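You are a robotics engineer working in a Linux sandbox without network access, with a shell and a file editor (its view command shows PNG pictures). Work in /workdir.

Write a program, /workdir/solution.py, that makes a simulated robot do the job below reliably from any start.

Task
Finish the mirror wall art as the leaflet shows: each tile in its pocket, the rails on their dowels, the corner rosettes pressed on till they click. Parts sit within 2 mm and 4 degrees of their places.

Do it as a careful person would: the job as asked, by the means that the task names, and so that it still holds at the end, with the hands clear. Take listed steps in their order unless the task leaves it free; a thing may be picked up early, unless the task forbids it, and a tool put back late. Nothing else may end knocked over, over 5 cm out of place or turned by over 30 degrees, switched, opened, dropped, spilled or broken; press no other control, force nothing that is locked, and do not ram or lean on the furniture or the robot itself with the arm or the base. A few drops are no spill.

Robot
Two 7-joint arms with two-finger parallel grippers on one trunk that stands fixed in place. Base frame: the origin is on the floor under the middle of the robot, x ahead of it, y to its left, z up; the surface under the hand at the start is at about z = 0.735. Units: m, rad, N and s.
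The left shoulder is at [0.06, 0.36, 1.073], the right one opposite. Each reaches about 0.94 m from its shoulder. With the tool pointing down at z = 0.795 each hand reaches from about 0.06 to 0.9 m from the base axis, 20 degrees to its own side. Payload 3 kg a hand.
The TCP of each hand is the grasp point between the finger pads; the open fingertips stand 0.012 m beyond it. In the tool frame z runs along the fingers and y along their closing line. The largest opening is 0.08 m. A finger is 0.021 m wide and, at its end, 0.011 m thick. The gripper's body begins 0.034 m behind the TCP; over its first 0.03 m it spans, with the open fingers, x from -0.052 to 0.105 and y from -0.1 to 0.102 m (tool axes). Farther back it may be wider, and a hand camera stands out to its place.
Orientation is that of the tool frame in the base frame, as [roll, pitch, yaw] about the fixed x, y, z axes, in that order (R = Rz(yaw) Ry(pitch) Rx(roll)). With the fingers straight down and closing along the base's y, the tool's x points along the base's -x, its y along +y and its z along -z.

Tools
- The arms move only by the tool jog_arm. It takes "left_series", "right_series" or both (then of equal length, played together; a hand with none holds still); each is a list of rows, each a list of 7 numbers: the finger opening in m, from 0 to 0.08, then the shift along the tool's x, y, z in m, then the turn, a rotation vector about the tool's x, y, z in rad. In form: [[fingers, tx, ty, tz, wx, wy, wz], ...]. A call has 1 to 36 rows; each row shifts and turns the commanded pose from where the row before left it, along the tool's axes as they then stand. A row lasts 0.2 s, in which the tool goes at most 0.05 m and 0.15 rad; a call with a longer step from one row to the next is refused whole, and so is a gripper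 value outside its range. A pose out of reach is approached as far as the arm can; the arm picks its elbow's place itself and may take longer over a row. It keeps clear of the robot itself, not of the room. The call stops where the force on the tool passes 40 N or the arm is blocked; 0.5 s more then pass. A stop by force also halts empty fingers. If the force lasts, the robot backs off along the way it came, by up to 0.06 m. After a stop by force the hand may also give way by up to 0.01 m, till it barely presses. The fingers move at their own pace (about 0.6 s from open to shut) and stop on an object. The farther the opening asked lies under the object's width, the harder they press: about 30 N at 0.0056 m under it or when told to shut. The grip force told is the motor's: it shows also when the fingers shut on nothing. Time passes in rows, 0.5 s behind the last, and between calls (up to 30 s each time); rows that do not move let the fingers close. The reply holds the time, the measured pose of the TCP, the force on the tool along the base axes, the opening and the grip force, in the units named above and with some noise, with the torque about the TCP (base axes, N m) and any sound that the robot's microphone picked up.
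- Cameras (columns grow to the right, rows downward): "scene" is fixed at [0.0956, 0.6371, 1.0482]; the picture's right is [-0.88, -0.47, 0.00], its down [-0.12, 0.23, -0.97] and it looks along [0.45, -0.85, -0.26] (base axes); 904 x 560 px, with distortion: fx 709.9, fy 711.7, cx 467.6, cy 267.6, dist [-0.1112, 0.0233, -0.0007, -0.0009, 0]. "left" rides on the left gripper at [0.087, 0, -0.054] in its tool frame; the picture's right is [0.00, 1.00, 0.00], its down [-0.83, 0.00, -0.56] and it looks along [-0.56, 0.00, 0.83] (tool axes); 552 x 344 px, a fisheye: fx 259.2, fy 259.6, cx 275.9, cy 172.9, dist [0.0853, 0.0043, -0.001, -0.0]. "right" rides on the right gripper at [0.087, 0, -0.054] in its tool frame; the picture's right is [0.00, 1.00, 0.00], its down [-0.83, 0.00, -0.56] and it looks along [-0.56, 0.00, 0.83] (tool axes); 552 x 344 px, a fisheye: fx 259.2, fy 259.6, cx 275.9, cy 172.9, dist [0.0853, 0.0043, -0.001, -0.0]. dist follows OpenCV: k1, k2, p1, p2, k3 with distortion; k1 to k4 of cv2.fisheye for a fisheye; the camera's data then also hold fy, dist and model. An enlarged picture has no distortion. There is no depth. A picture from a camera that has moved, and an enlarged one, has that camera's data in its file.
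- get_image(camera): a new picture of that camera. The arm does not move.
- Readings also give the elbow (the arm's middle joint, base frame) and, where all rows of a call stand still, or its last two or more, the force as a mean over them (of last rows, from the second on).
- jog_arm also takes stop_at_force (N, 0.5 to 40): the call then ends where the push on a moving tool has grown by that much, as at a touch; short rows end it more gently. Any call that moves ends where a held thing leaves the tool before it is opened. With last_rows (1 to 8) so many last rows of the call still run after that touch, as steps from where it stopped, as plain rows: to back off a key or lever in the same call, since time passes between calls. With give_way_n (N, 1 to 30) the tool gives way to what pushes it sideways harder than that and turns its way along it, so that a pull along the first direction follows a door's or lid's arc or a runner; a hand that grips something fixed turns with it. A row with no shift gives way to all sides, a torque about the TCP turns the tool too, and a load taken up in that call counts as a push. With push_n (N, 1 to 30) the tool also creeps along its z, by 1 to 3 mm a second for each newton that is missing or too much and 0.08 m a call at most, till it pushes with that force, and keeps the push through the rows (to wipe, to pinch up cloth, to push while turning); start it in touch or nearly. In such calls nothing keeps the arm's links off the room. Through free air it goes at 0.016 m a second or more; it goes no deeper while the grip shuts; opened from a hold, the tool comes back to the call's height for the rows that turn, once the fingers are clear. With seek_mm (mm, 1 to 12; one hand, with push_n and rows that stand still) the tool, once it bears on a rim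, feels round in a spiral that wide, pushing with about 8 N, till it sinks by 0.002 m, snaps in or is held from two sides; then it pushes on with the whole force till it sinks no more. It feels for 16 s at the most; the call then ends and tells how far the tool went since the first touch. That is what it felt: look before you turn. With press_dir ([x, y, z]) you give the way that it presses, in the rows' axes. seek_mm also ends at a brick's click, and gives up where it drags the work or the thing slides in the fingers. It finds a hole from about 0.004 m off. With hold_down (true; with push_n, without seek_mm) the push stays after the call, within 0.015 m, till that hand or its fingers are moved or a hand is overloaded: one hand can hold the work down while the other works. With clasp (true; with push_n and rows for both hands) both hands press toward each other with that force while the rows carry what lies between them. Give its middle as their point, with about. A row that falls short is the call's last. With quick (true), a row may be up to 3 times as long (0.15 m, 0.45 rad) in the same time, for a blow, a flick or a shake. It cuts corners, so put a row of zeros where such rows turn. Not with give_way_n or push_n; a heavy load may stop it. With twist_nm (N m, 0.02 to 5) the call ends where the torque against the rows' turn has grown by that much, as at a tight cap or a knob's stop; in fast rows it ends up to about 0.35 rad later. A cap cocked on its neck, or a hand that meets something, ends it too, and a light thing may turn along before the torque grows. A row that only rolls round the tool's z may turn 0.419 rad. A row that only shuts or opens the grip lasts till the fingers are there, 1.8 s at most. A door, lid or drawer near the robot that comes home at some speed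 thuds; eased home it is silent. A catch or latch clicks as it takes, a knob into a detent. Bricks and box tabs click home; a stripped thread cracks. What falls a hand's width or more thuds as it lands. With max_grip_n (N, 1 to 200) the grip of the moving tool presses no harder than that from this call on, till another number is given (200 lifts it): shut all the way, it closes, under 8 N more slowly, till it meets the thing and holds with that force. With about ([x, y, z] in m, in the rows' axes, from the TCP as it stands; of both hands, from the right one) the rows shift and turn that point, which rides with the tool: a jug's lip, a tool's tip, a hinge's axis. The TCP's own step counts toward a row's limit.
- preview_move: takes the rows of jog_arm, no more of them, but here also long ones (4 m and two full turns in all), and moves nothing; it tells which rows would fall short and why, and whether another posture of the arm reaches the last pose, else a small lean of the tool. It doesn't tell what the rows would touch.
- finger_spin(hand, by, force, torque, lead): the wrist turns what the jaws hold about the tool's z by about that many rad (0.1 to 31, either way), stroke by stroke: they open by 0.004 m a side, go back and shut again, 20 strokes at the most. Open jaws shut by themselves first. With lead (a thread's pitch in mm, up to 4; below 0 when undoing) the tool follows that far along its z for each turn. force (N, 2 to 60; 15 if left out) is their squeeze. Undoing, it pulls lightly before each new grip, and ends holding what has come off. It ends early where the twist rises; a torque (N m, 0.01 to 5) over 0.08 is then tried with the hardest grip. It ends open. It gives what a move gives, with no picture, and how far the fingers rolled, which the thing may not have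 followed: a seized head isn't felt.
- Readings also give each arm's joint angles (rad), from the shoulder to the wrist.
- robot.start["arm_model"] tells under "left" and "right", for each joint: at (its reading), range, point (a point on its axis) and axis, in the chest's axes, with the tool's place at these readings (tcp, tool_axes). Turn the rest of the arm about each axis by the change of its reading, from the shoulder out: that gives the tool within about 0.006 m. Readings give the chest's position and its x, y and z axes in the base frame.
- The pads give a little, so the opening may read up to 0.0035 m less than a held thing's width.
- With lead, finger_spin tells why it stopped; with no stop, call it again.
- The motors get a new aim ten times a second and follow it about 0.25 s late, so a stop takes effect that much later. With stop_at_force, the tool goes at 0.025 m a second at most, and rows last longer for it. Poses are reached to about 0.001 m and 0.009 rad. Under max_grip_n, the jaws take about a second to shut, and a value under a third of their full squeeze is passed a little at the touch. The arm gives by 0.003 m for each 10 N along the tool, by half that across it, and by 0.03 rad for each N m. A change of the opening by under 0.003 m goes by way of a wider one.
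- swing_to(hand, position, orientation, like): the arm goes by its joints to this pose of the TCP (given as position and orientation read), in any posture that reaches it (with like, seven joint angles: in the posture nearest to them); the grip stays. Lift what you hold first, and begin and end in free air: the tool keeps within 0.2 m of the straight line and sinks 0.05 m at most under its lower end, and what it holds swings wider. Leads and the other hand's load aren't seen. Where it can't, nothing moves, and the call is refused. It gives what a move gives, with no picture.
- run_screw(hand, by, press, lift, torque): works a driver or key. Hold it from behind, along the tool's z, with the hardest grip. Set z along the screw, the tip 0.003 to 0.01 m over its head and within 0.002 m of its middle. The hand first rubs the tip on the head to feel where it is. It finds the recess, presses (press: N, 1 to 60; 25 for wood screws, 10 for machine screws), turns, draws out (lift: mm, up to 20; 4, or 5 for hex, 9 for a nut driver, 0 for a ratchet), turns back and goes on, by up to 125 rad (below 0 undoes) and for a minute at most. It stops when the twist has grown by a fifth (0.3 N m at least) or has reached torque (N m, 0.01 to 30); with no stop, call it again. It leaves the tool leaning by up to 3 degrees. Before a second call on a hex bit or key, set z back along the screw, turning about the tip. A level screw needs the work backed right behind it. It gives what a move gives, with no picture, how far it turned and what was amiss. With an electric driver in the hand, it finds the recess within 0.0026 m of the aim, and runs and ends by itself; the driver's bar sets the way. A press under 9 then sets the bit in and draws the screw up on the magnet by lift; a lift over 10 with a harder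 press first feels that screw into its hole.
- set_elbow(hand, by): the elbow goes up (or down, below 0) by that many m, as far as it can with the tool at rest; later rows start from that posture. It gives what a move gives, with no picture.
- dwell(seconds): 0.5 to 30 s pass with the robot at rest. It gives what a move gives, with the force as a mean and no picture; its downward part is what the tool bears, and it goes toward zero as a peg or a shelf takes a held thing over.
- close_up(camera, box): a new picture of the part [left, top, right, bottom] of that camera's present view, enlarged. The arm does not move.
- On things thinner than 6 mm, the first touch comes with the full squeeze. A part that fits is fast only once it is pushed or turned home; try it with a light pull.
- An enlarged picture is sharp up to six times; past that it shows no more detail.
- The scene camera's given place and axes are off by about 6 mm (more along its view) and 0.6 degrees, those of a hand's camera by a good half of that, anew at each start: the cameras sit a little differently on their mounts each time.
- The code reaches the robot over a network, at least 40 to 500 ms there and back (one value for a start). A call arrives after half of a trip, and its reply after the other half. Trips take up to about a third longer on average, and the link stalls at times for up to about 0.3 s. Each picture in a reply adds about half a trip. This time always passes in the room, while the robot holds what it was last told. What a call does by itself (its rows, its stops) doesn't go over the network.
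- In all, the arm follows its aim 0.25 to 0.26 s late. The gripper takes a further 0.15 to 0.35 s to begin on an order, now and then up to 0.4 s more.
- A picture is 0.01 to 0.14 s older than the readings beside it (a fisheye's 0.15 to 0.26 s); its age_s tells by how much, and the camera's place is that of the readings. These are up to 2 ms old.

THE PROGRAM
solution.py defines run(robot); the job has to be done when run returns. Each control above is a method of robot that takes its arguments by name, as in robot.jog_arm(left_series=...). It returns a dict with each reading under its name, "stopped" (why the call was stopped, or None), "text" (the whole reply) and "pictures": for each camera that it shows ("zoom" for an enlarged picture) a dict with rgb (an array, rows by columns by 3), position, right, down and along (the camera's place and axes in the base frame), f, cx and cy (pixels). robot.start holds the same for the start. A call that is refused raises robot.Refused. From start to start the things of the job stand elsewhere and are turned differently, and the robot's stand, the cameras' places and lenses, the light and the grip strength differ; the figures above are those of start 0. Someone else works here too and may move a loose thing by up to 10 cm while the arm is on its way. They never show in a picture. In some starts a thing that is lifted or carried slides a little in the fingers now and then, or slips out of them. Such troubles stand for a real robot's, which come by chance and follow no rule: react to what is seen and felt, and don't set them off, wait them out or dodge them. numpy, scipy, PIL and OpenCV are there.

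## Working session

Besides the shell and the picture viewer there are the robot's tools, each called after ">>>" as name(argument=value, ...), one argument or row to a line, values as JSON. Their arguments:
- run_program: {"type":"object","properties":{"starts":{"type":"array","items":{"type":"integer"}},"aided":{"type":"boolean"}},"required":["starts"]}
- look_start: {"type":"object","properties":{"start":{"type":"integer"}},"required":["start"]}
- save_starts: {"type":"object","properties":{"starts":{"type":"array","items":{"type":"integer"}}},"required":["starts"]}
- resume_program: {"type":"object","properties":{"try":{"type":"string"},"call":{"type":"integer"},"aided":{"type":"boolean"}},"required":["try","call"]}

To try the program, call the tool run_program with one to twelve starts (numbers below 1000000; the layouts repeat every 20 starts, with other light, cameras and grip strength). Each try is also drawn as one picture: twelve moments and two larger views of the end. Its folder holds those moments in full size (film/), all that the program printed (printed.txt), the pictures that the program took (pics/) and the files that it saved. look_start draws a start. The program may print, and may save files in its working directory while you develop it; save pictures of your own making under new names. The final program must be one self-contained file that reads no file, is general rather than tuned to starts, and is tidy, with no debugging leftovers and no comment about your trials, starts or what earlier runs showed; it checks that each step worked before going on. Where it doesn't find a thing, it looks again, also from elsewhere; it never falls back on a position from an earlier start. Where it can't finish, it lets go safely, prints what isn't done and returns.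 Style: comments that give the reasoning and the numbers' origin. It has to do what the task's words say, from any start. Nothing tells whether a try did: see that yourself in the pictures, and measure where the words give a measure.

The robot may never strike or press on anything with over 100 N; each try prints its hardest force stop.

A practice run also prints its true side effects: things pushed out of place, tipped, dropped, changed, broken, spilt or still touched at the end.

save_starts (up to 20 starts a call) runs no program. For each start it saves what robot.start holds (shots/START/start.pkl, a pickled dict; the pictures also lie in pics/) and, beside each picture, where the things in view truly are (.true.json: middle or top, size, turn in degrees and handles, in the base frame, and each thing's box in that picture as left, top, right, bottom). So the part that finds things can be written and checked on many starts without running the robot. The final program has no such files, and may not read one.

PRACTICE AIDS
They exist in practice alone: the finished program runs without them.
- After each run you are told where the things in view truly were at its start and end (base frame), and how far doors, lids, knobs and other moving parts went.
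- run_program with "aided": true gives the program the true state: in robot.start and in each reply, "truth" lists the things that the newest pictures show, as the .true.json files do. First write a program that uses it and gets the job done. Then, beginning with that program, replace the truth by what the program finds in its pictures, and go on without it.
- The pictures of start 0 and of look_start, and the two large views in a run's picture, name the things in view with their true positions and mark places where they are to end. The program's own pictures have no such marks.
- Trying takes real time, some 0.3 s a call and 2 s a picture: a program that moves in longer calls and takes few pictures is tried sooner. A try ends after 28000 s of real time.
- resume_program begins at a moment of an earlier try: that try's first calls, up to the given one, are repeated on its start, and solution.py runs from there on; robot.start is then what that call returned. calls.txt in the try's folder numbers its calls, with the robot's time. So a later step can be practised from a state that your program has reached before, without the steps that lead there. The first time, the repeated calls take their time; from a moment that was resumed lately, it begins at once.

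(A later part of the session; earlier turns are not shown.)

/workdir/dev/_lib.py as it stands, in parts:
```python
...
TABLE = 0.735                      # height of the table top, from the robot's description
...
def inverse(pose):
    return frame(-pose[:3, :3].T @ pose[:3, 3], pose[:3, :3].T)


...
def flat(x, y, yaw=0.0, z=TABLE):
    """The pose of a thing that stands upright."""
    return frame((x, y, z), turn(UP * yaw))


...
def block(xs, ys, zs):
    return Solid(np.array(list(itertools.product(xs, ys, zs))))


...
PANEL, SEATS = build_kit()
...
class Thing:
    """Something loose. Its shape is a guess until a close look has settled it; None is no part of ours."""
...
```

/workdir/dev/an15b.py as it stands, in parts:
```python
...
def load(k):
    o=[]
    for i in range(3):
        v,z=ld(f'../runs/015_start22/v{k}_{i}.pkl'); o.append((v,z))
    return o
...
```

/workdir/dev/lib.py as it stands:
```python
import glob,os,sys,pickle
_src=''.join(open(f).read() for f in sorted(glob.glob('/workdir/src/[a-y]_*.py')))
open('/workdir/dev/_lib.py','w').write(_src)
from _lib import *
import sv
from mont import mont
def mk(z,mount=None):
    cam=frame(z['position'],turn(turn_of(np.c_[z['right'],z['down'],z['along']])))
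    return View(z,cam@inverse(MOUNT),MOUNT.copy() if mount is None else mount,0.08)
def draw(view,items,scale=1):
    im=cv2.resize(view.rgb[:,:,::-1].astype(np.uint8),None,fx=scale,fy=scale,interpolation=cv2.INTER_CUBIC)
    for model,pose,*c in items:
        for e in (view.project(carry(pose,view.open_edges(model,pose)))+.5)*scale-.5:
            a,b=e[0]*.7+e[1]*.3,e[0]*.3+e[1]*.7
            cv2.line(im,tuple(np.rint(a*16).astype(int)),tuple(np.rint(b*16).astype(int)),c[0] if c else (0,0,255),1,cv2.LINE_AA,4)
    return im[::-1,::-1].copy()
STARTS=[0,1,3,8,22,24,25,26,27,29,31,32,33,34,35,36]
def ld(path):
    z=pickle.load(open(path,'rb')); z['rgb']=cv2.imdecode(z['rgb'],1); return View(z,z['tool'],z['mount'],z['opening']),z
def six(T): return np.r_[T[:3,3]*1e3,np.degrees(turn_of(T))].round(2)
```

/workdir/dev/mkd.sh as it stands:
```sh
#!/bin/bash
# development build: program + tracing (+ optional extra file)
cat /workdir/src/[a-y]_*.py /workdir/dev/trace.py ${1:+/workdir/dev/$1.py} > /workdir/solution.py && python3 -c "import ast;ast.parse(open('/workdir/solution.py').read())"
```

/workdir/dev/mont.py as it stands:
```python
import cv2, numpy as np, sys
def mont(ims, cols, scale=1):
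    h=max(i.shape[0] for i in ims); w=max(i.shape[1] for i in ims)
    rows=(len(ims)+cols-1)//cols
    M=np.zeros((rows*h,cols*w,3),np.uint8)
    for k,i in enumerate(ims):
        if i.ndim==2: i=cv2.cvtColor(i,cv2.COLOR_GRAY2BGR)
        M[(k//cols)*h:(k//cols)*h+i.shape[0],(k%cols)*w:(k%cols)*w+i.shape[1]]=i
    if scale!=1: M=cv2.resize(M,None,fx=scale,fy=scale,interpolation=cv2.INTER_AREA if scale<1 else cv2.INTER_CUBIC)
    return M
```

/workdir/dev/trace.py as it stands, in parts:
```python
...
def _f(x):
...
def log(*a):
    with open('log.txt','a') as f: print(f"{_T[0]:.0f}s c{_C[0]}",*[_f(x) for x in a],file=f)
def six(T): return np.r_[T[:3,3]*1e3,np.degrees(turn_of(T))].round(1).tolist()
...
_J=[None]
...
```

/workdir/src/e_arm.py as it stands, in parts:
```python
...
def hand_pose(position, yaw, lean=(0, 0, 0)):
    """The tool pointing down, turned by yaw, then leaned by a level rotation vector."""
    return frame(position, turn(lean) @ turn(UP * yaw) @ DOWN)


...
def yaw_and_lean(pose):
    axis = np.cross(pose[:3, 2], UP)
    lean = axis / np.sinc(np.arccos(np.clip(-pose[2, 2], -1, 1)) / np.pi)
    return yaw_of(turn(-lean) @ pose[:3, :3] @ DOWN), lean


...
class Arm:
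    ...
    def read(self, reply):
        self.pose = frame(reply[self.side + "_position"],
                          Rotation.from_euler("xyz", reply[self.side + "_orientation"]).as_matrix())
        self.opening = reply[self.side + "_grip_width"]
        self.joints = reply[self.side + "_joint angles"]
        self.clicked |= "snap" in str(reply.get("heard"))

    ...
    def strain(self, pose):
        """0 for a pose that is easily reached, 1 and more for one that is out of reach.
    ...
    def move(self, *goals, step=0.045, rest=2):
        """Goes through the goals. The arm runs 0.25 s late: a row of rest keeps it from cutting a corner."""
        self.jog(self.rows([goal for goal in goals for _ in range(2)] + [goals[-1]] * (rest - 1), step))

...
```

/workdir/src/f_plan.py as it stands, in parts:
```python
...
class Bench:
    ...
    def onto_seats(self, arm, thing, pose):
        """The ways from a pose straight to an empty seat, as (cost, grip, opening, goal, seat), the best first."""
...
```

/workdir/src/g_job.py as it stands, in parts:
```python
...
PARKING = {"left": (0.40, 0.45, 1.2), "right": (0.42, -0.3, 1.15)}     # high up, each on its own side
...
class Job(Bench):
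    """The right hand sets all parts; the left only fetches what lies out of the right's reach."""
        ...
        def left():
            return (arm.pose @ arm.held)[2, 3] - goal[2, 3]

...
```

```bash
cd /workdir/dev; cat ../src/c_vision.py
```

```text
# ---------------------------------------------------------------- pictures

# A hand camera's place and axes (right, down, along) in the tool's frame, as the robot gives them.
MOUNT = frame((0.0868, 0, -0.054), np.array([[0, 1, 0], [-0.8269, 0, -0.5624], [-0.5624, 0, 0.8269]]).T)
MOUNT[:3, :3] = turn(turn_of(MOUNT))


@functools.lru_cache
def finger_solids(opening, margin=0.0):
    """The two fingers in the tool's frame: 21 mm wide, 11 mm thick at the tip, thicker toward the hand."""
    levels = [(12 * MM + margin, 11 * MM), (-25 * MM, 21 * MM), (-34 * MM, 24 * MM)]
    return [Solid([(x * (10.5 * MM + margin), side * y, z) for x in (-1, 1) for z, thick in levels
                   for y in (opening / 2 - margin, opening / 2 + thick + margin)]) for side in (-1, 1)]


class View:
    """An enlarged picture (it has no distortion) with the pose of the tool that took it."""

    def __init__(self, picture, tool, mount, opening):
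        self.rgb = np.asarray(picture["rgb"], np.float32)
        # The root evens out the contrast between the black tiles and the glare of the mirrors.
        self.tone = cv2.GaussianBlur(16 * np.sqrt(self.rgb + 4), (0, 0), 0.7)
        self.logs = np.log(cv2.GaussianBlur(self.rgb, (0, 0), 1.0) + 6)
        self.f = picture["f"]
        self.centre = np.array([picture["cx"], picture["cy"]]) - 0.5
        self.tool, self.mount, self.opening = tool, mount, opening

    @property
    def camera(self):
        return self.tool @ self.mount

    def pixels(self, seen):
        """Pixels of points that are given in the camera's frame."""
        return self.centre + self.f * seen[..., :2] / np.maximum(seen[..., 2:], 0.01)

    def project(self, points):
        return self.pixels(carry(inverse(self.camera), points))

    def inside(self, pixels, border=0):
        return ((pixels >= border) & (pixels <= np.array(self.rgb.shape[1::-1]) - 1 - border)).all(-1)

    def on_level(self, pixels, z):
        """Where the rays through these pixels meet the height z."""
        rays = (np.asarray(pixels, float) - self.centre) / self.f
        rays = np.concatenate([rays, np.ones_like(rays[..., :1])], -1) @ self.camera[:3, :3].T
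        return self.camera[:3, 3] + rays * (z - self.camera[2, 3]) / np.minimum(rays[..., 2:], -1e-3)

    def fingers(self):
        return [solid.at(self.tool) for solid in finger_solids(self.opening, 1.5 * MM)]

    def open_edges(self, model, pose, covers=()):
        """The model's edges that are in the picture and neither behind itself nor behind the covers."""
        middles = carry(pose, model.edges.mean(1))
        ends = self.project(carry(pose, model.edges))
        seen = self.inside(ends, 4).all(1) & (np.linalg.norm(ends[:, 1] - ends[:, 0], axis=1) > 1.5)
        for solid in [solid.at(pose) for solid in model.solids] + list(covers):
            seen &= ~solid.hides(self.camera[:3, 3], middles)
        return model.edges[seen]

    def slopes(self, ends, reach):
        """How steeply the colour changes across short lines, every half pixel up to reach to either side."""
        along = ends[:, 1] - ends[:, 0]
        across = along[:, ::-1] * [-1, 1] / np.linalg.norm(along, axis=1)[:, None]
        offsets = np.arange(-2 * reach - 1, 2 * reach + 2) / 2
        spots = ends[:, None, 0] + along[:, None] * np.linspace(0.1, 0.9, 7)[:, None]
        spots = (spots[:, :, None] + across[:, None, None] * offsets[:, None]).astype(np.float32)
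        tones = cv2.remap(self.tone, spots.reshape(-1, len(offsets), 2), None, cv2.INTER_LINEAR,
                          borderMode=cv2.BORDER_REPLICATE).reshape(len(ends), 7, -1, 3).mean(1)
        return np.linalg.norm(tones[:, 2:] - tones[:, :-2], axis=2), across


def strength(slope, faint):
    """Between 0 and 1, so that one glaring edge counts no more than one that is just clear."""
    return slope ** 2 / (slope ** 2 + faint ** 2)


def fit_pose(view, model, pose, spread, span=(), covers=None):
    """Corrects a thing's pose till its edges lie on those in the picture.

    spread tells how far off the pose may be, as shifts and turns along the thing's own axes.
    A grid search as wide as span comes first, because the two lines of a bevel would trap a plain
    descent. Returns the pose and the match: the share of the edges that the picture confirms.
    """
    edges = view.open_edges(model, pose, view.fingers() if covers is None else covers)
    if len(edges) < 8:
        return pose, 0.0
    start, numbers = inverse(view.camera) @ pose, np.zeros(6)

    def measure(edges, reach):
        """The picture's edges near each piece: their weight, their offset, and how the piece moves."""
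        ends, *moved = [view.pixels(carry(start @ nudge(numbers + step), edges))
                        for step in 1e-5 * np.eye(7, 6, -1)]
        slope, across = view.slopes(ends, reach)
        left, middle, right = slope[:, :-2], slope[:, 1:-1], slope[:, 2:]
        bend = np.minimum(left - 2 * middle + right, -1e-6)
        where = (np.arange(1, 4 * reach) - 2 * reach + np.clip((left - right) / (2 * bend), -0.5, 0.5)) / 2
        # A weak ripple beside a strong edge is only that edge's fringe.
        fringe = np.sqrt(middle / (ndimage.maximum_filter1d(middle, 9, axis=1) + 1e-6))
        peaks = np.where((middle >= left) & (middle > right), strength(middle, model.faint) * fringe, 0)
        return peaks, where, np.einsum("kec,ec->ek", (np.array(moved) - ends).mean(2) / 1e-5, across)

    def nearest(peaks, where, expected, width):
        votes = peaks * np.exp(-0.5 * ((where - expected[:, None]) / width) ** 2)
        best = np.arange(len(votes)), votes.argmax(1)
        return where[best], votes[best]

    searched, few = np.flatnonzero(span), edges[::1 + len(edges) // 200]
    span = np.array(span, float)[searched]
    while len(searched):
        pixels = np.abs(measure(few, 1)[2][:, searched]) * span
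        reach, typical = int(min(pixels.sum(1).max(), 150)) + 4, np.percentile(pixels, 80, axis=0) + 1e-6
        step = 1.2
        while np.prod(2 * np.ceil(typical / step) + 1) > 20000:
            step *= 1.2
        counts = np.ceil(typical / step).astype(int)
        grid = np.stack(np.meshgrid(*[np.linspace(-1, 1, 2 * n + 1) for n in counts]), -1).reshape(-1, len(span)) * span
        peaks, _, gain = measure(few, reach)
        wide = ndimage.gaussian_filter1d(ndimage.maximum_filter1d(peaks, 2 * int(step) + 1, axis=1), step, axis=1)
        columns = np.rint(2 * gain[:, searched] @ grid.T).astype(int) + 2 * reach - 1
        scores = np.take_along_axis(wide, columns.clip(0, wide.shape[1] - 1), 1).mean(0)
        # Along edges whose ends are out of sight all places score alike; there the nearest wins.
        numbers[searched] += grid[(scores - 0.02 * np.linalg.norm(grid / span, axis=1)).argmax()]
        if step < 1.8:
            break
        span *= 2.0 / counts.clip(4)
    stiffness = np.maximum(spread, 1e-6) ** -2.0
    for widths in ((2.5, 2.0, 1.5), (1.2, 1.0, 1.0, 1.0)):
        peaks, where, gain = measure(edges, 8)
        change = np.zeros(6)
        for width in widths:
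            offset, weight = nearest(peaks, where, gain @ change, width)
            change = np.linalg.solve(gain.T @ (gain * weight[:, None]) + np.diag(stiffness),
                                     gain.T @ (offset * weight) - numbers * stiffness)
        numbers += change
    return pose @ nudge(numbers), float(nearest(peaks, where, gain @ change, 1.2)[1].mean())


def sliding(shift, yaw, lift=0.0, tilt=0.0):
    """The six numbers of spread or span for a thing that stands upright."""
    return np.array([shift, shift, lift, tilt, tilt, yaw])


def calibrate(sightings, panel, doubt):
    """The camera's true mount and the panel's pose, from the panel's poses as single views have them.

    doubt tells how far off the given pose of the panel may be. Also returns the error left, in pixels.
    """
    marks = PANEL.edges[::12, 0]

    def unpack(numbers):
        return MOUNT @ nudge(numbers[:6]), panel @ flat(*numbers[6:], z=0)

    def errors(numbers):
        true_mount, true_panel = unpack(numbers)
        wrong = [numbers / np.repeat([4 * MM, 0.01, doubt], 3)]
        for view, pose in sightings:
            seen = view.project(carry(pose, marks))
            predicted = view.pixels(carry(inverse(view.tool @ true_mount) @ true_panel, marks))
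            wrong.append((predicted - seen)[view.inside(seen)].ravel())
        return np.concatenate(wrong)

    result = least_squares(errors, np.zeros(9), x_scale=MM)
    return *unpack(result.x), float(np.sqrt(np.mean(result.fun[9:] ** 2)))


def search(view, shapes, spot, radius, yaw=0.0, swing=np.pi):
    """Tries each shape at each place and turn near a spot; returns (match, shape, pose), the best first.

    The picture is laid flat at the height of the shapes' shoulder, where a part's outline is the same
    wherever it stands. Each cell of that map tells how strong an edge it holds in each of 12 directions.
    """
    cell, fine, level = 1 * MM, 3, TABLE + 0.85 * shapes[0].height
    steps = int(radius / cell)
    half = steps + int((max(shape.radius for shape in shapes) + 2 * shapes[0].height) / cell)
    axis = (np.arange(fine * (2 * half + 1)) - fine * half - fine // 2) * cell / fine
    x, y = np.meshgrid(spot[0] + axis, spot[1] + axis)
    pixels = view.project(np.stack([x, y, np.full_like(x, level)], -1)).astype(np.float32)
    laid = cv2.remap(view.tone, pixels, None, cv2.INTER_CUBIC, borderMode=cv2.BORDER_REPLICATE)
    eye = view.camera[:3, 3]
    pixel = np.linalg.norm(eye - [*spot[:2], level]) / view.f / (cell / fine)
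    dx, dy = (cv2.Sobel(laid, cv2.CV_32F, *order, scale=max(pixel, 0.7) / 8) for order in ((1, 0), (0, 1)))
    cos2, sin2 = (cv2.GaussianBlur(part.sum(2), (0, 0), 1.2) for part in (dx * dx - dy * dy, 2 * dx * dy))
    sharp, angle = strength(np.hypot(cos2, sin2) ** 0.5, 3.0), np.arctan2(sin2, cos2) / 2
    maps = np.array([cv2.resize(sharp * np.exp(-16 * np.sin(angle - k * np.pi / 12) ** 2), (2 * half + 1,) * 2,
                                interpolation=cv2.INTER_AREA) for k in range(12)], np.float32)
    windows = np.lib.stride_tricks.sliding_window_view(maps, (2 * steps + 1,) * 2, axis=(1, 2))
    found = []
    for shape in shapes:
        reach = min(swing, shape.period / 2)
        yaws = yaw + np.linspace(-reach, reach, 1 + int(2 * reach * shape.radius / (2 * MM)))
        axes, lever = turn(yaws[:, None] * UP), np.array([*spot[:2], TABLE]) - eye
        hidden = np.any([solid.hides(-lever @ axes, shape.edges.mean(1)) for solid in shape.solids], 0)
        ends = np.einsum("yij,epj->yepi", axes, shape.edges) + lever
        ends = ends[..., :2] * (level - eye[2]) / ends[..., 2:] - lever[:2]
        along = ends[:, :, 1] - ends[:, :, 0]
        directions = np.rint(np.arctan2(along[..., 0], -along[..., 1]) * 12 / np.pi).astype(int) % 12
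        cells = (np.rint(ends.mean(2) / cell).astype(int) + half - steps).clip(0, 2 * (half - steps))
        scores = np.array([windows[directions[k, seen], cells[k, seen, 1], cells[k, seen, 0]].mean(0)
                           for k, seen in enumerate(~hidden)])
        k, row, column = np.unravel_index(scores.argmax(), scores.shape)
        found.append((scores.max(), shape, flat(*(spot[:2] + (np.array([column, row]) - steps) * cell), yaws[k])))
    refined = []
    for _, shape, pose in sorted(found, key=lambda item: -item[0])[:5]:
        swing = 2.5 * MM / shape.radius if shape.period else 0
        pose, match = fit_pose(view, shape, pose, sliding(3 * MM, 2 * swing, 0.3 * MM), sliding(2 * MM, swing))
        refined.append((match, shape, pose))
    return sorted(refined, key=lambda item: -item[0])
```

```bash
cd /workdir/dev; cat > fake.py <<'E'
from lib import *
import json,time
class Fake:
    class Refused(Exception): pass
    def __init__(s,n): s.start=pickle.load(open(f'../shots/{n}/start.pkl','rb'))
def truth(n):
    out={}
    for c in ('scene','left','right'):
        t=json.load(open(f'../shots/{n}/pics/000_{c}.true.json'))
        t=t if isinstance(t,list) else t.get('things',t)
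        for x in t: out[(x['name'],tuple(x.get('centre') or x.get('middle')))]=x
    return list(out.values())
E
python3 - <<'E'
from fake import *
print(truth(2)[0])
for n in range(20):
    j=Job(Fake(n)); p=[t for t in truth(n) if 'panel' in t['name']][0]
    j.panel=flat(*p['centre'][:2],np.radians(p['yaw']))
    class R: pass
    j.room=R(); j.room.wall=block((-1,2),(-2,-0.64),(0,2)); j.room.leaflets=[]; j.room.slab=block((-1,2),(-2,2),(0,TABLE))
    out=[]; t0=time.time()
    for s in SEATS:
        j.filled=[x for x in SEATS if x is not s]
        far=flat(0.45,0.05,0.3); th=Thing([(1,s.shape,far)]); j.things=[th]
        w=j.onto_seats(j.right,th,far)
        if not w: out.append('NONE'); continue
        _,g,o,goal,_=w[0]; out.append(f"{j.right.strain(goal@g):.1f}/{np.linalg.norm(yaw_and_lean(g)[1]):.2f}".replace('0.0/0.00','.').replace('/0.00',''))
    print(n,p['centre'][:2],p['yaw'],np.round(j.right.shoulder,3),' '.join(out),round(time.time()-t0,1))
E
```

```text
{'name': 'painted art panel', 'centre': [0.52, -0.246, 0.745], 'size': [0.298, 0.218, 0.021], 'yaw': -91.0, 'tilt': 0, 'foot_top_z': [0.735, 0.756], 'box': [288, 17, 499, 165]}
0 [0.496, -0.216] 87.0 [ 0.06  -0.36   1.073] . . . . . . . . . . . . . . . . . . 1.4
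1 [0.415, -0.267] -93.0 [ 0.06  -0.36   1.073] . . . . . . . . . . . 0.0/0.25 . . . 0.0/0.25 . . 1.3
2 [0.52, -0.246] -91.0 [ 0.06  -0.36   1.073] . . . . . . . . . . . . . . . . . . 1.3
3 [0.528, -0.231] 86.0 [ 0.06  -0.36   1.073] . . . . . . . . . . . . . . . . . . 1.4
4 [0.355, -0.243] -87.0 [ 0.06  -0.36   1.073] . . . . . . . 0.5 0.6 0.6 . 0.2/0.50 . . . 0.0/0.50 . . 1.2
5 [0.525, -0.23] -90.0 [ 0.06  -0.36   1.073] . . . . . . . . . . . . . . . . . . 1.3
6 [0.34, -0.18] -91.0 [ 0.06  -0.36   1.073] . . . . . . . 0.1 0.4 0.6 . 0.1/0.25 0.0/0.25 . . 0.2/0.50 . . 1.2
7 [0.425, -0.227] -84.0 [ 0.06  -0.36   1.073] . . . . . . . . . . . 0.1 . . . 0.0/0.25 . . 1.9
8 [0.555, -0.289] -88.0 [ 0.06  -0.36   1.073] . . . . . . . . . . . . . . . . . . 2.2
9 [0.436, -0.238] -90.0 [ 0.06  -0.36   1.073] . . . . . . . . . . . . . . . 0.0/0.25 . . 1.3
10 [0.563, -0.287] -89.0 [ 0.06  -0.36   1.073] . . . . . . . . . . . . . . . . . . 1.3
11 [0.362, -0.19] -88.0 [ 0.06  -0.36   1.073] . . . . . . . . 0.1 0.2 . 0.1/0.25 . . . 0.0/0.50 . . 1.4
12 [0.345, -0.18] -88.0 [ 0.06  -0.36   1.073] . . . . . . . . 0.3 0.5 . 0.2/0.25 0.2 . . 0.0/0.50 . . 1.4
13 [0.351, -0.175] -90.0 [ 0.06  -0.36   1.073] . . . . . . . . 0.2 0.4 . 0.0/0.25 0.2 . . 0.0/0.50 . . 1.3
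14 [0.375, -0.18] -90.0 [ 0.06  -0.36   1.073] . . . . . . . . . . . 0.0/0.25 . . . 0.0/0.50 . . 1.5
15 [0.411, -0.207] -91.0 [ 0.06  -0.36   1.073] . . . . . . . . . . . 0.1 . . . 0.0/0.25 . . 1.3
16 [0.466, -0.294] -92.0 [ 0.06  -0.36   1.073] . . . . . . . . . . . . . . . . . . 1.3
17 [0.401, -0.202] -87.0 [ 0.06  -0.36   1.073] . . . . . . . . . . . 0.0/0.25 . . . 0.0/0.25 . . 1.7
18 [0.349, -0.23] -91.0 [ 0.06  -0.36   1.073] . . . . . . . 0.5 0.7 0.7 . 0.0/0.50 0.0/0.25 . . 0.1/0.50 . . 1.2
19 [0.493, -0.231] -87.0 [ 0.06  -0.36   1.073] . . . . . . . . . . . . . . . . . . 1.2
```

```bash
cd /workdir; dev/mkd.sh xrails
```

```text
(no output)
```

>>> run_program(
  starts=[24,18],
  aided=true,
)

```text
start 24: the program ran to its end; ended at 235 s after 98 calls; force stops 0; side effects: pressed on wallx- with the arm or base; picture: runs/024_start24/film.png
truly, at the start (base frame, m): painted art panel middle [0.355, -0.243, 0.745], turned -87.0 degrees; gold mirror tile middle [0.607, 0.153, 0.742], turned 65.0 degrees; black mirror tile middle [0.513, -0.06, 0.742], turned -76.0 degrees; silver mirror tile middle [0.479, 0.216, 0.742], turned -27.0 degrees; silver mirror tile middle [0.29, 0.064, 0.742], turned 80.0 degrees; gold mirror tile middle [0.285, -0.013, 0.742], turned -89.0 degrees; silver mirror tile middle [0.417, 0.018, 0.742], turned -55.0 degrees; black mirror tile middle [0.347, 0.188, 0.742], turned -111.0 degrees; black mirror tile middle [0.505, 0.152, 0.742], turned 35.0 degrees; silver mirror tile middle [0.429, 0.164, 0.742], turned -9.0 degrees; gold mirror tile middle [0.349, -0.006, 0.742], turned -88.0 degrees; long frame rail middle [0.361, -0.434, 0.746], turned 3.0 degrees; long frame rail middle [0.422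, -0.508, 0.746], turned -1.0 degrees; short frame rail middle [0.312, -0.623, 0.746], turned 3.0 degrees; short frame rail middle [0.428, -0.563, 0.746], turned 5.0 degrees; corner rosette middle [0.578, -0.104, 0.754], turned -129.0 degrees
truly, at the end (base frame, m): painted art panel middle [0.355, -0.243, 0.745], turned -87.0 degrees; gold mirror tile middle [0.607, 0.153, 0.742], turned 65.0 degrees; black mirror tile middle [0.513, -0.06, 0.742], turned -76.0 degrees; silver mirror tile middle [0.479, 0.216, 0.742], turned -27.0 degrees; silver mirror tile middle [0.29, 0.064, 0.742], turned 80.0 degrees; gold mirror tile middle [0.285, -0.013, 0.742], turned -89.0 degrees; silver mirror tile middle [0.417, 0.018, 0.742], turned -55.0 degrees; black mirror tile middle [0.347, 0.188, 0.742], turned -111.0 degrees; black mirror tile middle [0.505, 0.152, 0.742], turned 35.0 degrees; silver mirror tile middle [0.429, 0.164, 0.742], turned -9.0 degrees; gold mirror tile middle [0.349, -0.006, 0.742], turned -88.0 degrees; long frame rail middle [0.451, -0.238, 0.755], turned 93.0 degrees; long frame rail middle [0.259, -0.248, 0.755], turned 93.0 degrees; short frame rail middle [0.312, -0.623, 0.746], turned 3.0 degrees; short frame rail middle [0.421, -0.464, 0.746], turned 5.0 degrees; corner rosette middle [0.578, -0.104, 0.754], turned -129.0 degrees
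Looking again: the right arm stopped in row 15 (right hand): the arm was blocked; the commanded pose is now the measured one.
Looking again: the right arm stopped in row 5 (right hand): the arm was blocked; the commanded pose is now the measured one.
Looking again: the right arm stopped in row 4 (right hand): the arm was blocked; the commanded pose is now the measured one.
Looking again: the right arm stopped in row 10 (right hand): the arm was blocked (forearm on something outside); the commanded pose is now the measured one.
Looking again: the right arm stopped in row 5 (right hand): the arm was blocked (forearm on something outside); the commanded pose is now the measured one.
Looking again: the right arm stopped in row 4 (right hand): the arm was blocked; the commanded pose is now the measured one.
While clearing the hands: the right arm stopped in row 6 (right hand): the arm was blocked (forearm on something outside); the commanded pose is now the measured one
Not done: long rail, short rail, short rail, rosette, rosette, rosette, rosette

start 18: the program ran to its end; ended at 179 s after 93 calls; force stops 0; side effects: none; picture: runs/024_start18/film.png
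truly, at the start (base frame, m): painted art panel middle [0.349, -0.23, 0.745], turned -91.0 degrees; gold mirror tile middle [0.385, 0.195, 0.742], turned 52.0 degrees; black mirror tile middle [0.452, 0.121, 0.742], turned -7.0 degrees; silver mirror tile middle [0.269, 0.075, 0.742], turned -98.0 degrees; silver mirror tile middle [0.328, 0.086, 0.742], turned 154.0 degrees; gold mirror tile middle [0.543, 0.054, 0.742], turned -108.0 degrees; silver mirror tile middle [0.669, -0.026, 0.742], turned 16.0 degrees; black mirror tile middle [0.471, 0.026, 0.742], turned 75.0 degrees; black mirror tile middle [0.323, 0.226, 0.742], turned -70.0 degrees; silver mirror tile middle [0.624, 0.148, 0.742], turned 129.0 degrees; gold mirror tile middle [0.399, -0.03, 0.742], turned -19.0 degrees; long frame rail middle [0.388, -0.421, 0.746], turned -5.0 degrees; long frame rail middle [0.382, -0.475, 0.746], turned 0.0 degrees; short frame rail middle [0.376, -0.622, 0.746], turned -3.0 degrees; short frame rail middle [0.323, -0.54, 0.746], turned -15.0 degrees; corner rosette middle [0.577, -0.079, 0.754], turned 140.0 degrees
truly, at the end (base frame, m): painted art panel middle [0.348, -0.23, 0.745], turned -91.0 degrees; gold mirror tile middle [0.385, 0.195, 0.742], turned 52.0 degrees; black mirror tile middle [0.452, 0.121, 0.742], turned -7.0 degrees; silver mirror tile middle [0.269, 0.075, 0.742], turned -98.0 degrees; silver mirror tile middle [0.328, 0.086, 0.742], turned 154.0 degrees; gold mirror tile middle [0.543, 0.054, 0.742], turned -108.0 degrees; silver mirror tile middle [0.669, -0.026, 0.742], turned 16.0 degrees; black mirror tile middle [0.471, 0.026, 0.742], turned 75.0 degrees; black mirror tile middle [0.323, 0.226, 0.742], turned -70.0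 degrees; silver mirror tile middle [0.624, 0.148, 0.742], turned 129.0 degrees; gold mirror tile middle [0.399, -0.03, 0.742], turned -19.0 degrees; long frame rail middle [0.444, -0.231, 0.755], turned 89.0 degrees; long frame rail middle [0.253, -0.228, 0.755], turned 89.0 degrees; short frame rail middle [0.376, -0.622, 0.746], turned -3.0 degrees; short frame rail middle [0.323, -0.54, 0.746], turned -15.0 degrees; corner rosette middle [0.577, -0.079, 0.754], turned 140.0 degrees
Looking again: the long rail has been moved.
Looking again: the right arm stopped in row 14 (right hand): the arm was blocked (forearm on something outside); the commanded pose is now the measured one.
Looking again: the right arm stopped in row 4 (right hand): the arm was blocked; the commanded pose is now the measured one.
Looking again: the right arm stopped in row 4 (right hand): the arm was blocked (forearm on something outside); the commanded pose is now the measured one.
Looking again: the right arm stopped in row 4 (right hand): the arm was blocked (forearm on something outside); the commanded pose is now the measured one.
Looking again: the right arm stopped in row 4 (right hand): the arm was blocked (forearm on something outside); the commanded pose is now the measured one.
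Looking again: the right arm stopped in row 4 (right hand): the arm was blocked; the commanded pose is now the measured one.
While clearing the hands: the right arm stopped in row 4 (right hand): the arm was blocked; the commanded pose is now the measured one
Not done: long rail, short rail, short rail, rosette, rosette, rosette, rosette
```

```bash
cd /workdir; for d in runs/024*; do echo == $d; grep -v "fit \|lower\|state" $d/log.txt | cut -c1-260; done
```

```text
== runs/024_start18
0s c0 survey
43s c23  mount [-0.6, -2.6, 0.7, -0.2, 0.0, 0.0]
43s c23  room 0.21 -0.638 3 [348.5, -229.4, 735.0, -90.8] <long rail 0.93 [0.388, -0.421]> <long rail 0.90 [0.382, -0.475]> <rosette 0.63 [0.544, -0.332]> <rosette 0.74 [0.576, -0.079]> <short rail 0.84 [0.324, -0.54]> <rosette 0.77 [0.504, -0.563]> <rosette 0
56s c25  inspect v12 <long rail 0.98 [0.387, -0.421]> True [387.5, -421.0, 735.0, 175.0] [[0.85, 'short rail']]
56s c27 take right <long rail 0.98 [0.387, -0.421]> [0.0, 0.0, 24.0, -0.0] 0.03
60s c29 TROUBLE the long rail has been moved
64s c31 survey
91s c45  room 0.21 -0.638 3 [348.3, -229.3, 735.0, -90.8] <rosette 0.71 [0.544, -0.332]> <long rail 0.92 [0.382, -0.475]> <rosette 0.77 [0.576, -0.079]> <long rail 0.91 [0.479, -0.404]> <rosette 0.77 [0.306, -0.012]> <short rail 0.82 [0.324, -0.54]> <rosette 0
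99s c47  inspect v21 <long rail 0.97 [0.479, -0.404]> True [478.7, -403.7, 735.3, 173.9] [[0.82, 'short rail']]
99s c49 take right <long rail 0.97 [0.479, -0.404]> [0.0, 0.0, 24.0, -0.0] 0.03
110s c55   held [0.3, 0.0, 23.5] lean 0.006 0.017 28.2
110s c55 insert seat0 [444.3, -230.7, 744.0, -90.8]
122s c62   push True [0.1, -0.2, 0.9, 0.0, 0.2, 0.1]
130s c66   check seat0 True
134s c68  inspect v25 <long rail 0.90 [0.382, -0.475]> True [381.6, -475.1, 734.7, -179.9] [[0.77, 'short rail']]
134s c70 take right <long rail 0.90 [0.382, -0.475]> [0.0, 0.0, 27.6, -0.0] 0.03
148s c79   held [-12.9, -0.0, 23.9] lean 0.501 0.017 28.0
148s c79 insert seat1 [252.3, -228.0, 744.0, -90.7]
159s c84   push True [0.5, 0.9, 0.5, -0.1, -0.1, -0.3]
165s c87    STOP stopped in row 14 (right hand): the arm was blocked (forearm on something outside); the commanded pose is now the measured one [240.0, -227.9, 892.4, -145.4] 0.08
165s c87 TROUBLE the right arm stopped in row 14 (right hand): the arm was blocked (forearm on something outside); the commanded pose is now the measured one
168s c88    STOP stopped in row 4 (right hand): the arm was blocked; the commanded pose is now the measured one [239.9, -216.3, 893.9, -145.5] 0.08
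171s c89    STOP stopped in row 4 (right hand): the arm was blocked (forearm on something outside); the commanded pose is now the measured one [249.7, -221.1, 909.1, -147.3] 0.08
174s c90    STOP stopped in row 4 (right hand): the arm was blocked (forearm on something outside); the commanded pose is now the measured one [257.7, -225.0, 920.1, -148.6] 0.08
176s c91    STOP stopped in row 4 (right hand): the arm was blocked (forearm on something outside); the commanded pose is now the measured one [265.0, -228.6, 932.3, -150.2] 0.08
177s c92    STOP stopped in row 4 (right hand): the arm was blocked; the commanded pose is now the measured one [278.7, -234.3, 951.7, -152.9] 0.08
179s c93    STOP stopped in row 4 (right hand): the arm was blocked; the commanded pose is now the measured one [281.5, -235.5, 955.8, -153.4] 0.08
== runs/024_start24
0s c0 survey
52s c23  mount [-1.0, -4.1, -2.8, 0.0, 0.1, 0.4]
52s c23  room 0.21 -0.638 4 [354.8, -243.0, 735.0, -86.9] <rosette 0.71 [0.518, -0.19]> <long rail 0.88 [0.362, -0.437]> <rosette 0.73 [0.578, -0.105]> <rosette 0.74 [0.616, -0.418]> <long rail 0.68 [0.422, -0.508]> <rosette 0.56 [0.531, -0.301]> <short rail 0
65s c25  inspect v12 <long rail 0.91 [0.361, -0.435]> True [360.8, -434.8, 734.7, -176.8] [[0.78, 'short rail']]
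65s c27 take right <long rail 0.91 [0.361, -0.435]> [0.0, 0.0, 24.0, -0.0] 0.03
81s c34   held [0.0, 0.0, 23.8] lean 0.004 0.017 40.9
81s c34 insert seat0 [450.7, -237.8, 744.0, -86.9]
93s c39   push True [0.2, 0.3, 0.2, -0.2, 0.1, 0.0]
102s c43   check seat0 True
106s c45  inspect v16 <long rail 0.88 [0.422, -0.508]> True [422.0, -508.5, 734.8, 178.7] [[0.74, 'short rail']]
106s c47 take right <long rail 0.88 [0.422, -0.508]> [0.0, 0.0, 27.6, -0.0] 0.03
124s c56   held [-13.3, -0.0, 24.3] lean 0.503 0.017 40.7
124s c56 insert seat1 [259.0, -247.8, 744.0, -86.9]
139s c62   push True [-0.3, 0.4, -0.0, 0.2, -0.1, 0.1]
148s c65    STOP stopped in row 15 (right hand): the arm was blocked; the commanded pose is now the measured one [238.4, -237.6, 942.6, -119.2] 0.08
148s c65 TROUBLE the right arm stopped in row 15 (right hand): the arm was blocked; the commanded pose is now the measured one
150s c66    STOP stopped in row 5 (right hand): the arm was blocked; the commanded pose is now the measured one [257.1, -243.4, 962.7, -125.2] 0.08
152s c67    STOP stopped in row 4 (right hand): the arm was blocked; the commanded pose is now the measured one [259.1, -244.3, 964.5, -126.0] 0.08
159s c69    untwist [0.9, -0.8, -0.6, 2.4, -0.4, 1.4, 0.5] -> [0.2, -0.6, -0.0, 2.4, -0.0, 1.3, 0.2]
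159s c69 survey
189s c83  room 0.21 -0.638 4 [354.8, -243.0, 735.0, -86.9] <rosette 0.73 [0.519, -0.191]> <rosette 0.74 [0.578, -0.104]> <rosette 0.66 [0.53, -0.301]> <rosette 0.67 [0.615, -0.418]> <short rail 0.75 [0.428, -0.562]> <short rail 0.65 [0.311, -0.622]> 24
201s c85  inspect v26 <short rail 0.73 [0.427, -0.563]> True [427.4, -563.3, 735.2, -174.9] [[0.58, 'long rail']]
201s c85 bring_near <short rail 0.73 [0.427, -0.563]>
201s c86 lean 0.3 4.0 [[0.428, -0.563, 0.746], 5.0, 0]
201s c86 drag right <short rail 0.73 [0.427, -0.563]> [429.1, -581.8, 764.8, 95.1] 0.03 [-0.009, 0.1, 0.0]
223s c92   dragged [[0.421, -0.464, 0.746], 5.0, 0]
227s c93    STOP stopped in row 10 (right hand): the arm was blocked (forearm on something outside); the commanded pose is now the measured one [419.2, -402.4, 969.2, 135.3] 0.03
229s c94    STOP stopped in row 5 (right hand): the arm was blocked (forearm on something outside); the commanded pose is now the measured one [420.6, -383.9, 1001.9, 143.6] 0.03
232s c95    STOP stopped in row 4 (right hand): the arm was blocked; the commanded pose is now the measured one [420.5, -378.8, 1013.0, 146.0] 0.03
235s c96    STOP stopped in row 6 (right hand): the arm was blocked (forearm on something outside); the commanded pose is now the measured one [420.6, -354.4, 1056.2, 156.7] 0.03
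```

```bash
cd /workdir; cat dev/an24.py; for d in runs/024*; do echo == $d; awk '$1>=56' $d/joints.txt | grep right | awk 'BEGIN{l=""}{k=$4 $5 $6; print}' | cut -c1-150 | sed -n '1,200p' | awk '($1>=76 && $1<=97) || ($1>=56 && $1<=70 && FILENAME)' ; done
```

```text
import re,ast,numpy as np,sys
for run in sys.argv[1:]:
    rows=[]
    for l in open(f'../runs/{run}/joints.txt'):
        if 'right' not in l: continue
        c=int(l.split()[0]); p,q,e=[np.array(ast.literal_eval(x)) for x in re.findall(r'\[.*?\]',l)]
        s=np.array([.06,-.36,1.073]); w=p[:3]/1e3+[0,0,.207]
        n=(w-s)/np.linalg.norm(w-s); side=np.cross([0,0,1],n); side/=np.linalg.norm(side); up=np.cross(n,side)
        rows.append((c,p,q,e,np.arctan2((e-s)@side,(e-s)@up)))
    last=None
    for c,p,q,e,sw in rows:
        if last is None or np.abs(p-last).max()>40: print(c,p.round().astype(int).tolist(),'q1,2,3,4,7',q[[0,1,2,3,6]].round(1).tolist(),'ey',e[1].round(2),'sw',sw.round(2))
        last=p
== runs/024_start18
56 114 right [444.6, -231.2, 786.3, -90.9] [0.098, 0.279, 0.173, 2.676, -0.227, 0.194, -1.068] [0.2225, -0.3329, 1.3562]
58 116 right [445.2, -231.5, 779.8, -90.5] [0.108, 0.302, 0.157, 2.669, -0.244, 0.176, -1.063] [0.2292, -0.3283, 1.3496]
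59 117 right [443.8, -229.5, 778.8, -90.5] [0.115, 0.305, 0.155, 2.669, -0.248, 0.175, -1.056] [0.2314, -0.3255, 1.3483]
60 118 right [444.9, -230.0, 779.7, -91.0] [0.141, 0.302, 0.131, 2.667, -0.262, 0.182, -1.03] [0.2293, -0.3278, 1.3497]
61 119 right [444.1, -231.0, 779.6, -90.5] [0.11, 0.304, 0.157, 2.67, -0.244, 0.175, -1.061] [0.2284, -0.3265, 1.3513]
62 122 right [444.3, -230.7, 768.5, -90.5] [0.136, 0.342, 0.127, 2.66, -0.267, 0.148, -1.042] [0.2409, -0.3246, 1.342]
63 124 right [444.3, -230.7, 768.0, -90.5] [0.138, 0.344, 0.126, 2.658, -0.269, 0.147, -1.04] [0.2409, -0.3246, 1.342]
64 126 right [443.1, -230.7, 798.9, -90.6] [0.068, 0.234, 0.209, 2.691, -0.201, 0.225, -1.093] [0.2098, -0.3323, 1.3601]
65 130 right [427.6, -230.1, 945.1, 179.4] [0.049, -0.122, 0.253, 2.52, 0.143, 1.033, 0.216] [0.1003, -0.3372, 1.3973]
67 134 right [365.5, -470.9, 936.5, 160.6] [-0.274, -0.286, -0.073, 2.724, -0.03, 1.0, 0.016] [0.0462, -0.3616, 1.3974]
76 144 right [382.3, -474.7, 761.6, -179.6] [-0.236, 0.365, -0.056, 2.539, -0.182, 0.728, -0.133] [0.2418, -0.409, 1.3393]
77 145 right [381.7, -474.4, 762.6, 179.7] [-0.234, 0.358, -0.058, 2.548, -0.18, 0.719, -0.122] [0.2413, -0.4089, 1.3404]
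78 146 right [382.0, -474.8, 762.1, -179.6] [-0.234, 0.363, -0.056, 2.541, -0.182, 0.728, -0.133] [0.2419, -0.4078, 1.3394]
79 148 right [381.8, -474.7, 761.9, -179.6] [-0.234, 0.363, -0.056, 2.541, -0.182, 0.728, -0.133] [0.2419, -0.4078, 1.3394]
80 153 right [251.9, -227.5, 789.3, -90.7] [0.25, 0.08, 0.454, 2.936, -0.744, 0.62, -0.136] [0.1476, -0.2971, 1.3811]
82 155 right [252.5, -228.1, 782.5, -90.7] [0.248, 0.117, 0.438, 2.923, -0.796, 0.613, -0.096] [0.1576, -0.297, 1.3758]
83 157 right [252.8, -227.4, 777.8, -90.6] [0.251, 0.143, 0.426, 2.911, -0.829, 0.609, -0.07] [0.1654, -0.3019, 1.372]
84 159 right [252.9, -228.0, 771.7, -90.7] [0.255, 0.176, 0.41, 2.899, -0.873, 0.606, -0.035] [0.1792, -0.2965, 1.3719]
85 160 right [253.1, -227.7, 771.6, -90.7] [0.255, 0.178, 0.41, 2.899, -0.876, 0.606, -0.03] [0.1792, -0.2965, 1.3719]
86 162 right [252.0, -228.4, 801.5, -90.7] [0.253, 0.012, 0.475, 2.957, -0.651, 0.635, -0.213] [0.1245, -0.3038, 1.3883]
87 165 right [240.0, -227.9, 892.4, -145.4] [1.393, -0.77, -0.962, 3.035, -0.745, 1.082, 0.586] [0.0927, -0.5561, 1.3352]
88 168 right [239.9, -216.3, 893.9, -145.5] [1.445, -0.733, -0.956, 3.012, -0.712, 1.061, 0.606] [0.1082, -0.5408, 1.3393]
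89 171 right [249.7, -221.1, 909.1, -147.3] [1.358, -0.761, -0.874, 3.005, -0.672, 1.094, 0.579] [0.0828, -0.5471, 1.3369]
90 174 right [257.7, -225.0, 920.1, -148.6] [1.285, -0.763, -0.799, 2.995, -0.625, 1.107, 0.546] [0.0664, -0.5459, 1.3392]
91 176 right [265.0, -228.6, 932.3, -150.2] [1.211, -0.775, -0.728, 2.986, -0.581, 1.121, 0.518] [0.0508, -0.5442, 1.3411]
92 177 right [278.7, -234.3, 951.7, -152.9] [1.173, -0.812, -0.702, 2.953, -0.574, 1.169, 0.527] [0.0375, -0.5526, 1.3356]
93 179 right [281.5, -235.5, 955.8, -153.4] [1.119, -0.792, -0.642, 2.95, -0.532, 1.159, 0.496] [0.0246, -0.5419, 1.3425]
== runs/024_start24
56 124 right [422.1, -508.5, 762.5, 178.6] [-0.489, 0.445, 0.134, 2.374, -0.288, 0.831, -0.079] [0.2494, -0.4483, 1.3232]
57 130 right [260.4, -248.1, 791.6, -86.9] [0.56, 0.042, 0.073, 2.972, -0.827, 0.579, -0.19] [0.1382, -0.3034, 1.3858]
59 132 right [257.6, -248.7, 782.9, -86.9] [0.559, 0.084, 0.066, 2.964, -0.878, 0.559, -0.143] [0.1474, -0.298, 1.382]
60 134 right [259.0, -248.5, 782.6, -86.9] [0.557, 0.087, 0.066, 2.96, -0.876, 0.559, -0.145] [0.1492, -0.2989, 1.3808]
61 137 right [258.6, -247.9, 775.2, -86.9] [0.56, 0.127, 0.059, 2.946, -0.925, 0.546, -0.098] [0.1614, -0.2911, 1.3757]
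62 139 right [258.8, -248.0, 771.7, -86.9] [0.56, 0.145, 0.054, 2.937, -0.942, 0.541, -0.082] [0.1647, -0.2875, 1.3741]
63 141 right [258.8, -248.1, 771.7, -86.9] [0.56, 0.145, 0.054, 2.937, -0.942, 0.541, -0.082] [0.1647, -0.2875, 1.3741]
64 142 right [257.9, -248.0, 802.7, -86.7] [0.567, -0.016, 0.093, 2.991, -0.763, 0.613, -0.241] [0.121, -0.3131, 1.3911]
65 148 right [238.4, -237.6, 942.6, -119.2] [1.244, -0.817, -0.579, 3.011, -0.586, 1.278, 0.106] [0.0447, -0.5487, 1.3406]
66 150 right [257.1, -243.4, 962.7, -125.2] [1.182, -0.862, -0.567, 2.978, -0.585, 1.309, 0.138] [0.0252, -0.5594, 1.3294]
67 152 right [259.1, -244.3, 964.5, -126.0] [1.126, -0.843, -0.513, 2.978, -0.55, 1.288, 0.11] [0.0136, -0.5473, 1.3371]
68 156 right [418.7, -299.9, 1153.3, -179.8] [0.885, -0.754, -0.555, 2.431, -0.377, 1.395, 0.525] [-0.0107, -0.5169, 1.3484]
69 159 right [418.9, -299.5, 1153.3, -179.6] [0.171, -0.621, -0.003, 2.449, -0.002, 1.311, 0.161] [-0.0563, -0.3821, 1.3796]
70 162 right [577.9, -395.6, 1098.2, -180.0] [0.091, -0.047, -0.155, 2.033, -0.014, 1.255, -0.058] [0.1257, -0.3671, 1.3913]
76 174 right [422.2, 157.0, 1082.5, 179.7] [0.618, 0.428, 0.316, 1.459, 0.175, 1.513, 0.895] [0.212, -0.2204, 1.3297]
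78 179 right [427.1, -145.9, 1075.7, -179.7] [0.323, -0.162, 0.124, 2.201, 0.18, 1.454, 0.384] [0.0826, -0.343, 1.3964]
80 183 right [420.6, -395.4, 1076.9, 179.8] [0.084, -0.335, -0.154, 2.361, -0.066, 1.487, -0.028] [0.0321, -0.3749, 1.3993]
82 189 right [323.3, -240.0, 964.6, -179.8] [0.307, -0.48, 0.061, 2.808, 0.15, 1.107, 0.267] [-0.0116, -0.3744, 1.3892]
84 201 right [401.4, -512.6, 928.4, 116.7] [-0.246, -0.241, -0.204, 2.737, 0.023, 0.719, 0.646] [0.06, -0.3732, 1.3979]
87 208 right [430.6, -582.3, 777.8, 95.2] [-0.127, 0.391, -0.469, 2.571, -1.038, 0.073, 1.96] [0.2419, -0.4205, 1.3381]
88 209 right [429.6, -581.7, 779.1, 95.2] [-0.115, 0.386, -0.48, 2.574, -1.045, 0.082, 1.97] [0.2396, -0.4188, 1.3369]
89 213 right [428.1, -580.8, 764.3, 95.2] [0.122, 0.489, -0.653, 2.62, -0.668, -0.044, 1.7] [0.2729, -0.3842, 1.3245]
90 219 right [420.4, -481.0, 764.4, 95.2] [0.529, 0.461, -0.766, 2.758, -0.471, -0.038, 1.782] [0.2559, -0.3138, 1.3288]
91 220 right [420.4, -485.3, 764.3, 95.2] [0.513, 0.463, -0.761, 2.752, -0.473, -0.042, 1.773] [0.2564, -0.3201, 1.3292]
92 223 right [420.1, -484.6, 784.1, 95.2] [0.586, 0.384, -0.843, 2.777, -0.485, 0.019, 1.758] [0.2328, -0.3171, 1.3444]
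93 227 right [419.2, -402.4, 969.2, 135.3] [0.848, -0.677, -0.942, 2.751, -0.859, 1.016, 1.351] [0.0032, -0.5239, 1.3499]
94 229 right [420.6, -383.9, 1001.9, 143.6] [0.878, -0.749, -0.878, 2.712, -0.787, 1.119, 1.211] [-0.0012, -0.5371, 1.3405]
95 232 right [420.5, -378.8, 1013.0, 146.0] [0.833, -0.728, -0.81, 2.702, -0.723, 1.121, 1.134] [-0.0077, -0.5269, 1.3481]
96 235 right [420.6, -354.4, 1056.2, 156.7] [0.846, -0.759, -0.714, 2.634, -0.606, 1.215, 0.939] [-0.0146, -0.5244, 1.3449]
```

View /workdir/runs/024_start24/film.png

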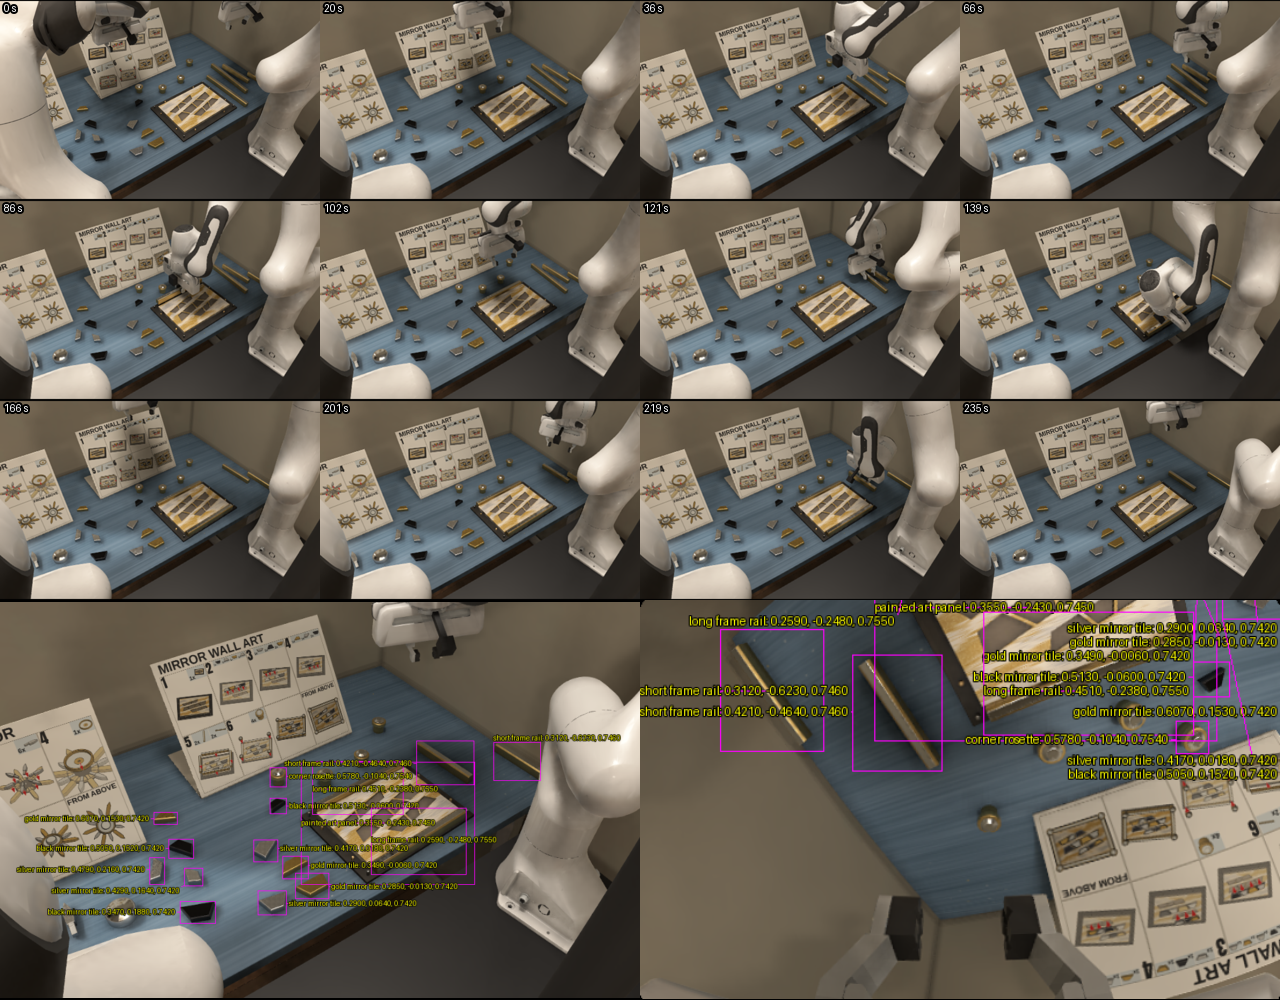

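```bash
cd /workdir; cat > dev/xswing.py <<'E'
def run(robot):
    j=Job(robot); _J[0]=j; a=j.right
    j.left.move(hand_pose(PARKING['left'],0))
    def show(t): log(t,_f(a.pose),np.round(a.joints,2).tolist(),a.reply['right_elbow'])
    def up(by=0.2):
        p=a.pose
        try:
            r=robot.set_elbow(hand='right',by=by); a.read(r); log('  set',by,np.round(a.joints,2).tolist(),r['right_elbow'],six(inverse(p)@a.pose)[:3],r['stopped'],[l for l in r['text'].split('\n') if not l.startswith(('left','right','chest','time'))])
        except robot.Refused as e: log('REF',str(e))
    def go(p,yaw,lean=(0,0,0)): a.move(hand_pose(p,yaw,lean)); show('at')
    go((0.45,-0.3,0.86),0); up()
    go((0.45,-0.4,0.84),-2.2); up()
    go((0.5,-0.3,0.84),0); up()
    go((0.4,0.1,0.84),0); up()
    go((0.4,-0.3,0.88),0); up(); up(-0.02); up()
    go((0.33,-0.3,0.84),0); up()
    go((0.45,-0.3,0.9),0); up()
    go((0.33,-0.3,0.84),2); up()
    go((0.5,-0.3,1.1),0); up()
    go((0.3,0.0,0.9),0); go((0.42,-0.45,0.9),-1); go((0.3,0.0,0.9),2);go((0.42,-0.45,0.9),-1); go((0.55,-0.45,0.84),0); up(); up(0.05)
E
dev/mkd.sh xswing
```

```text
(no output)
```

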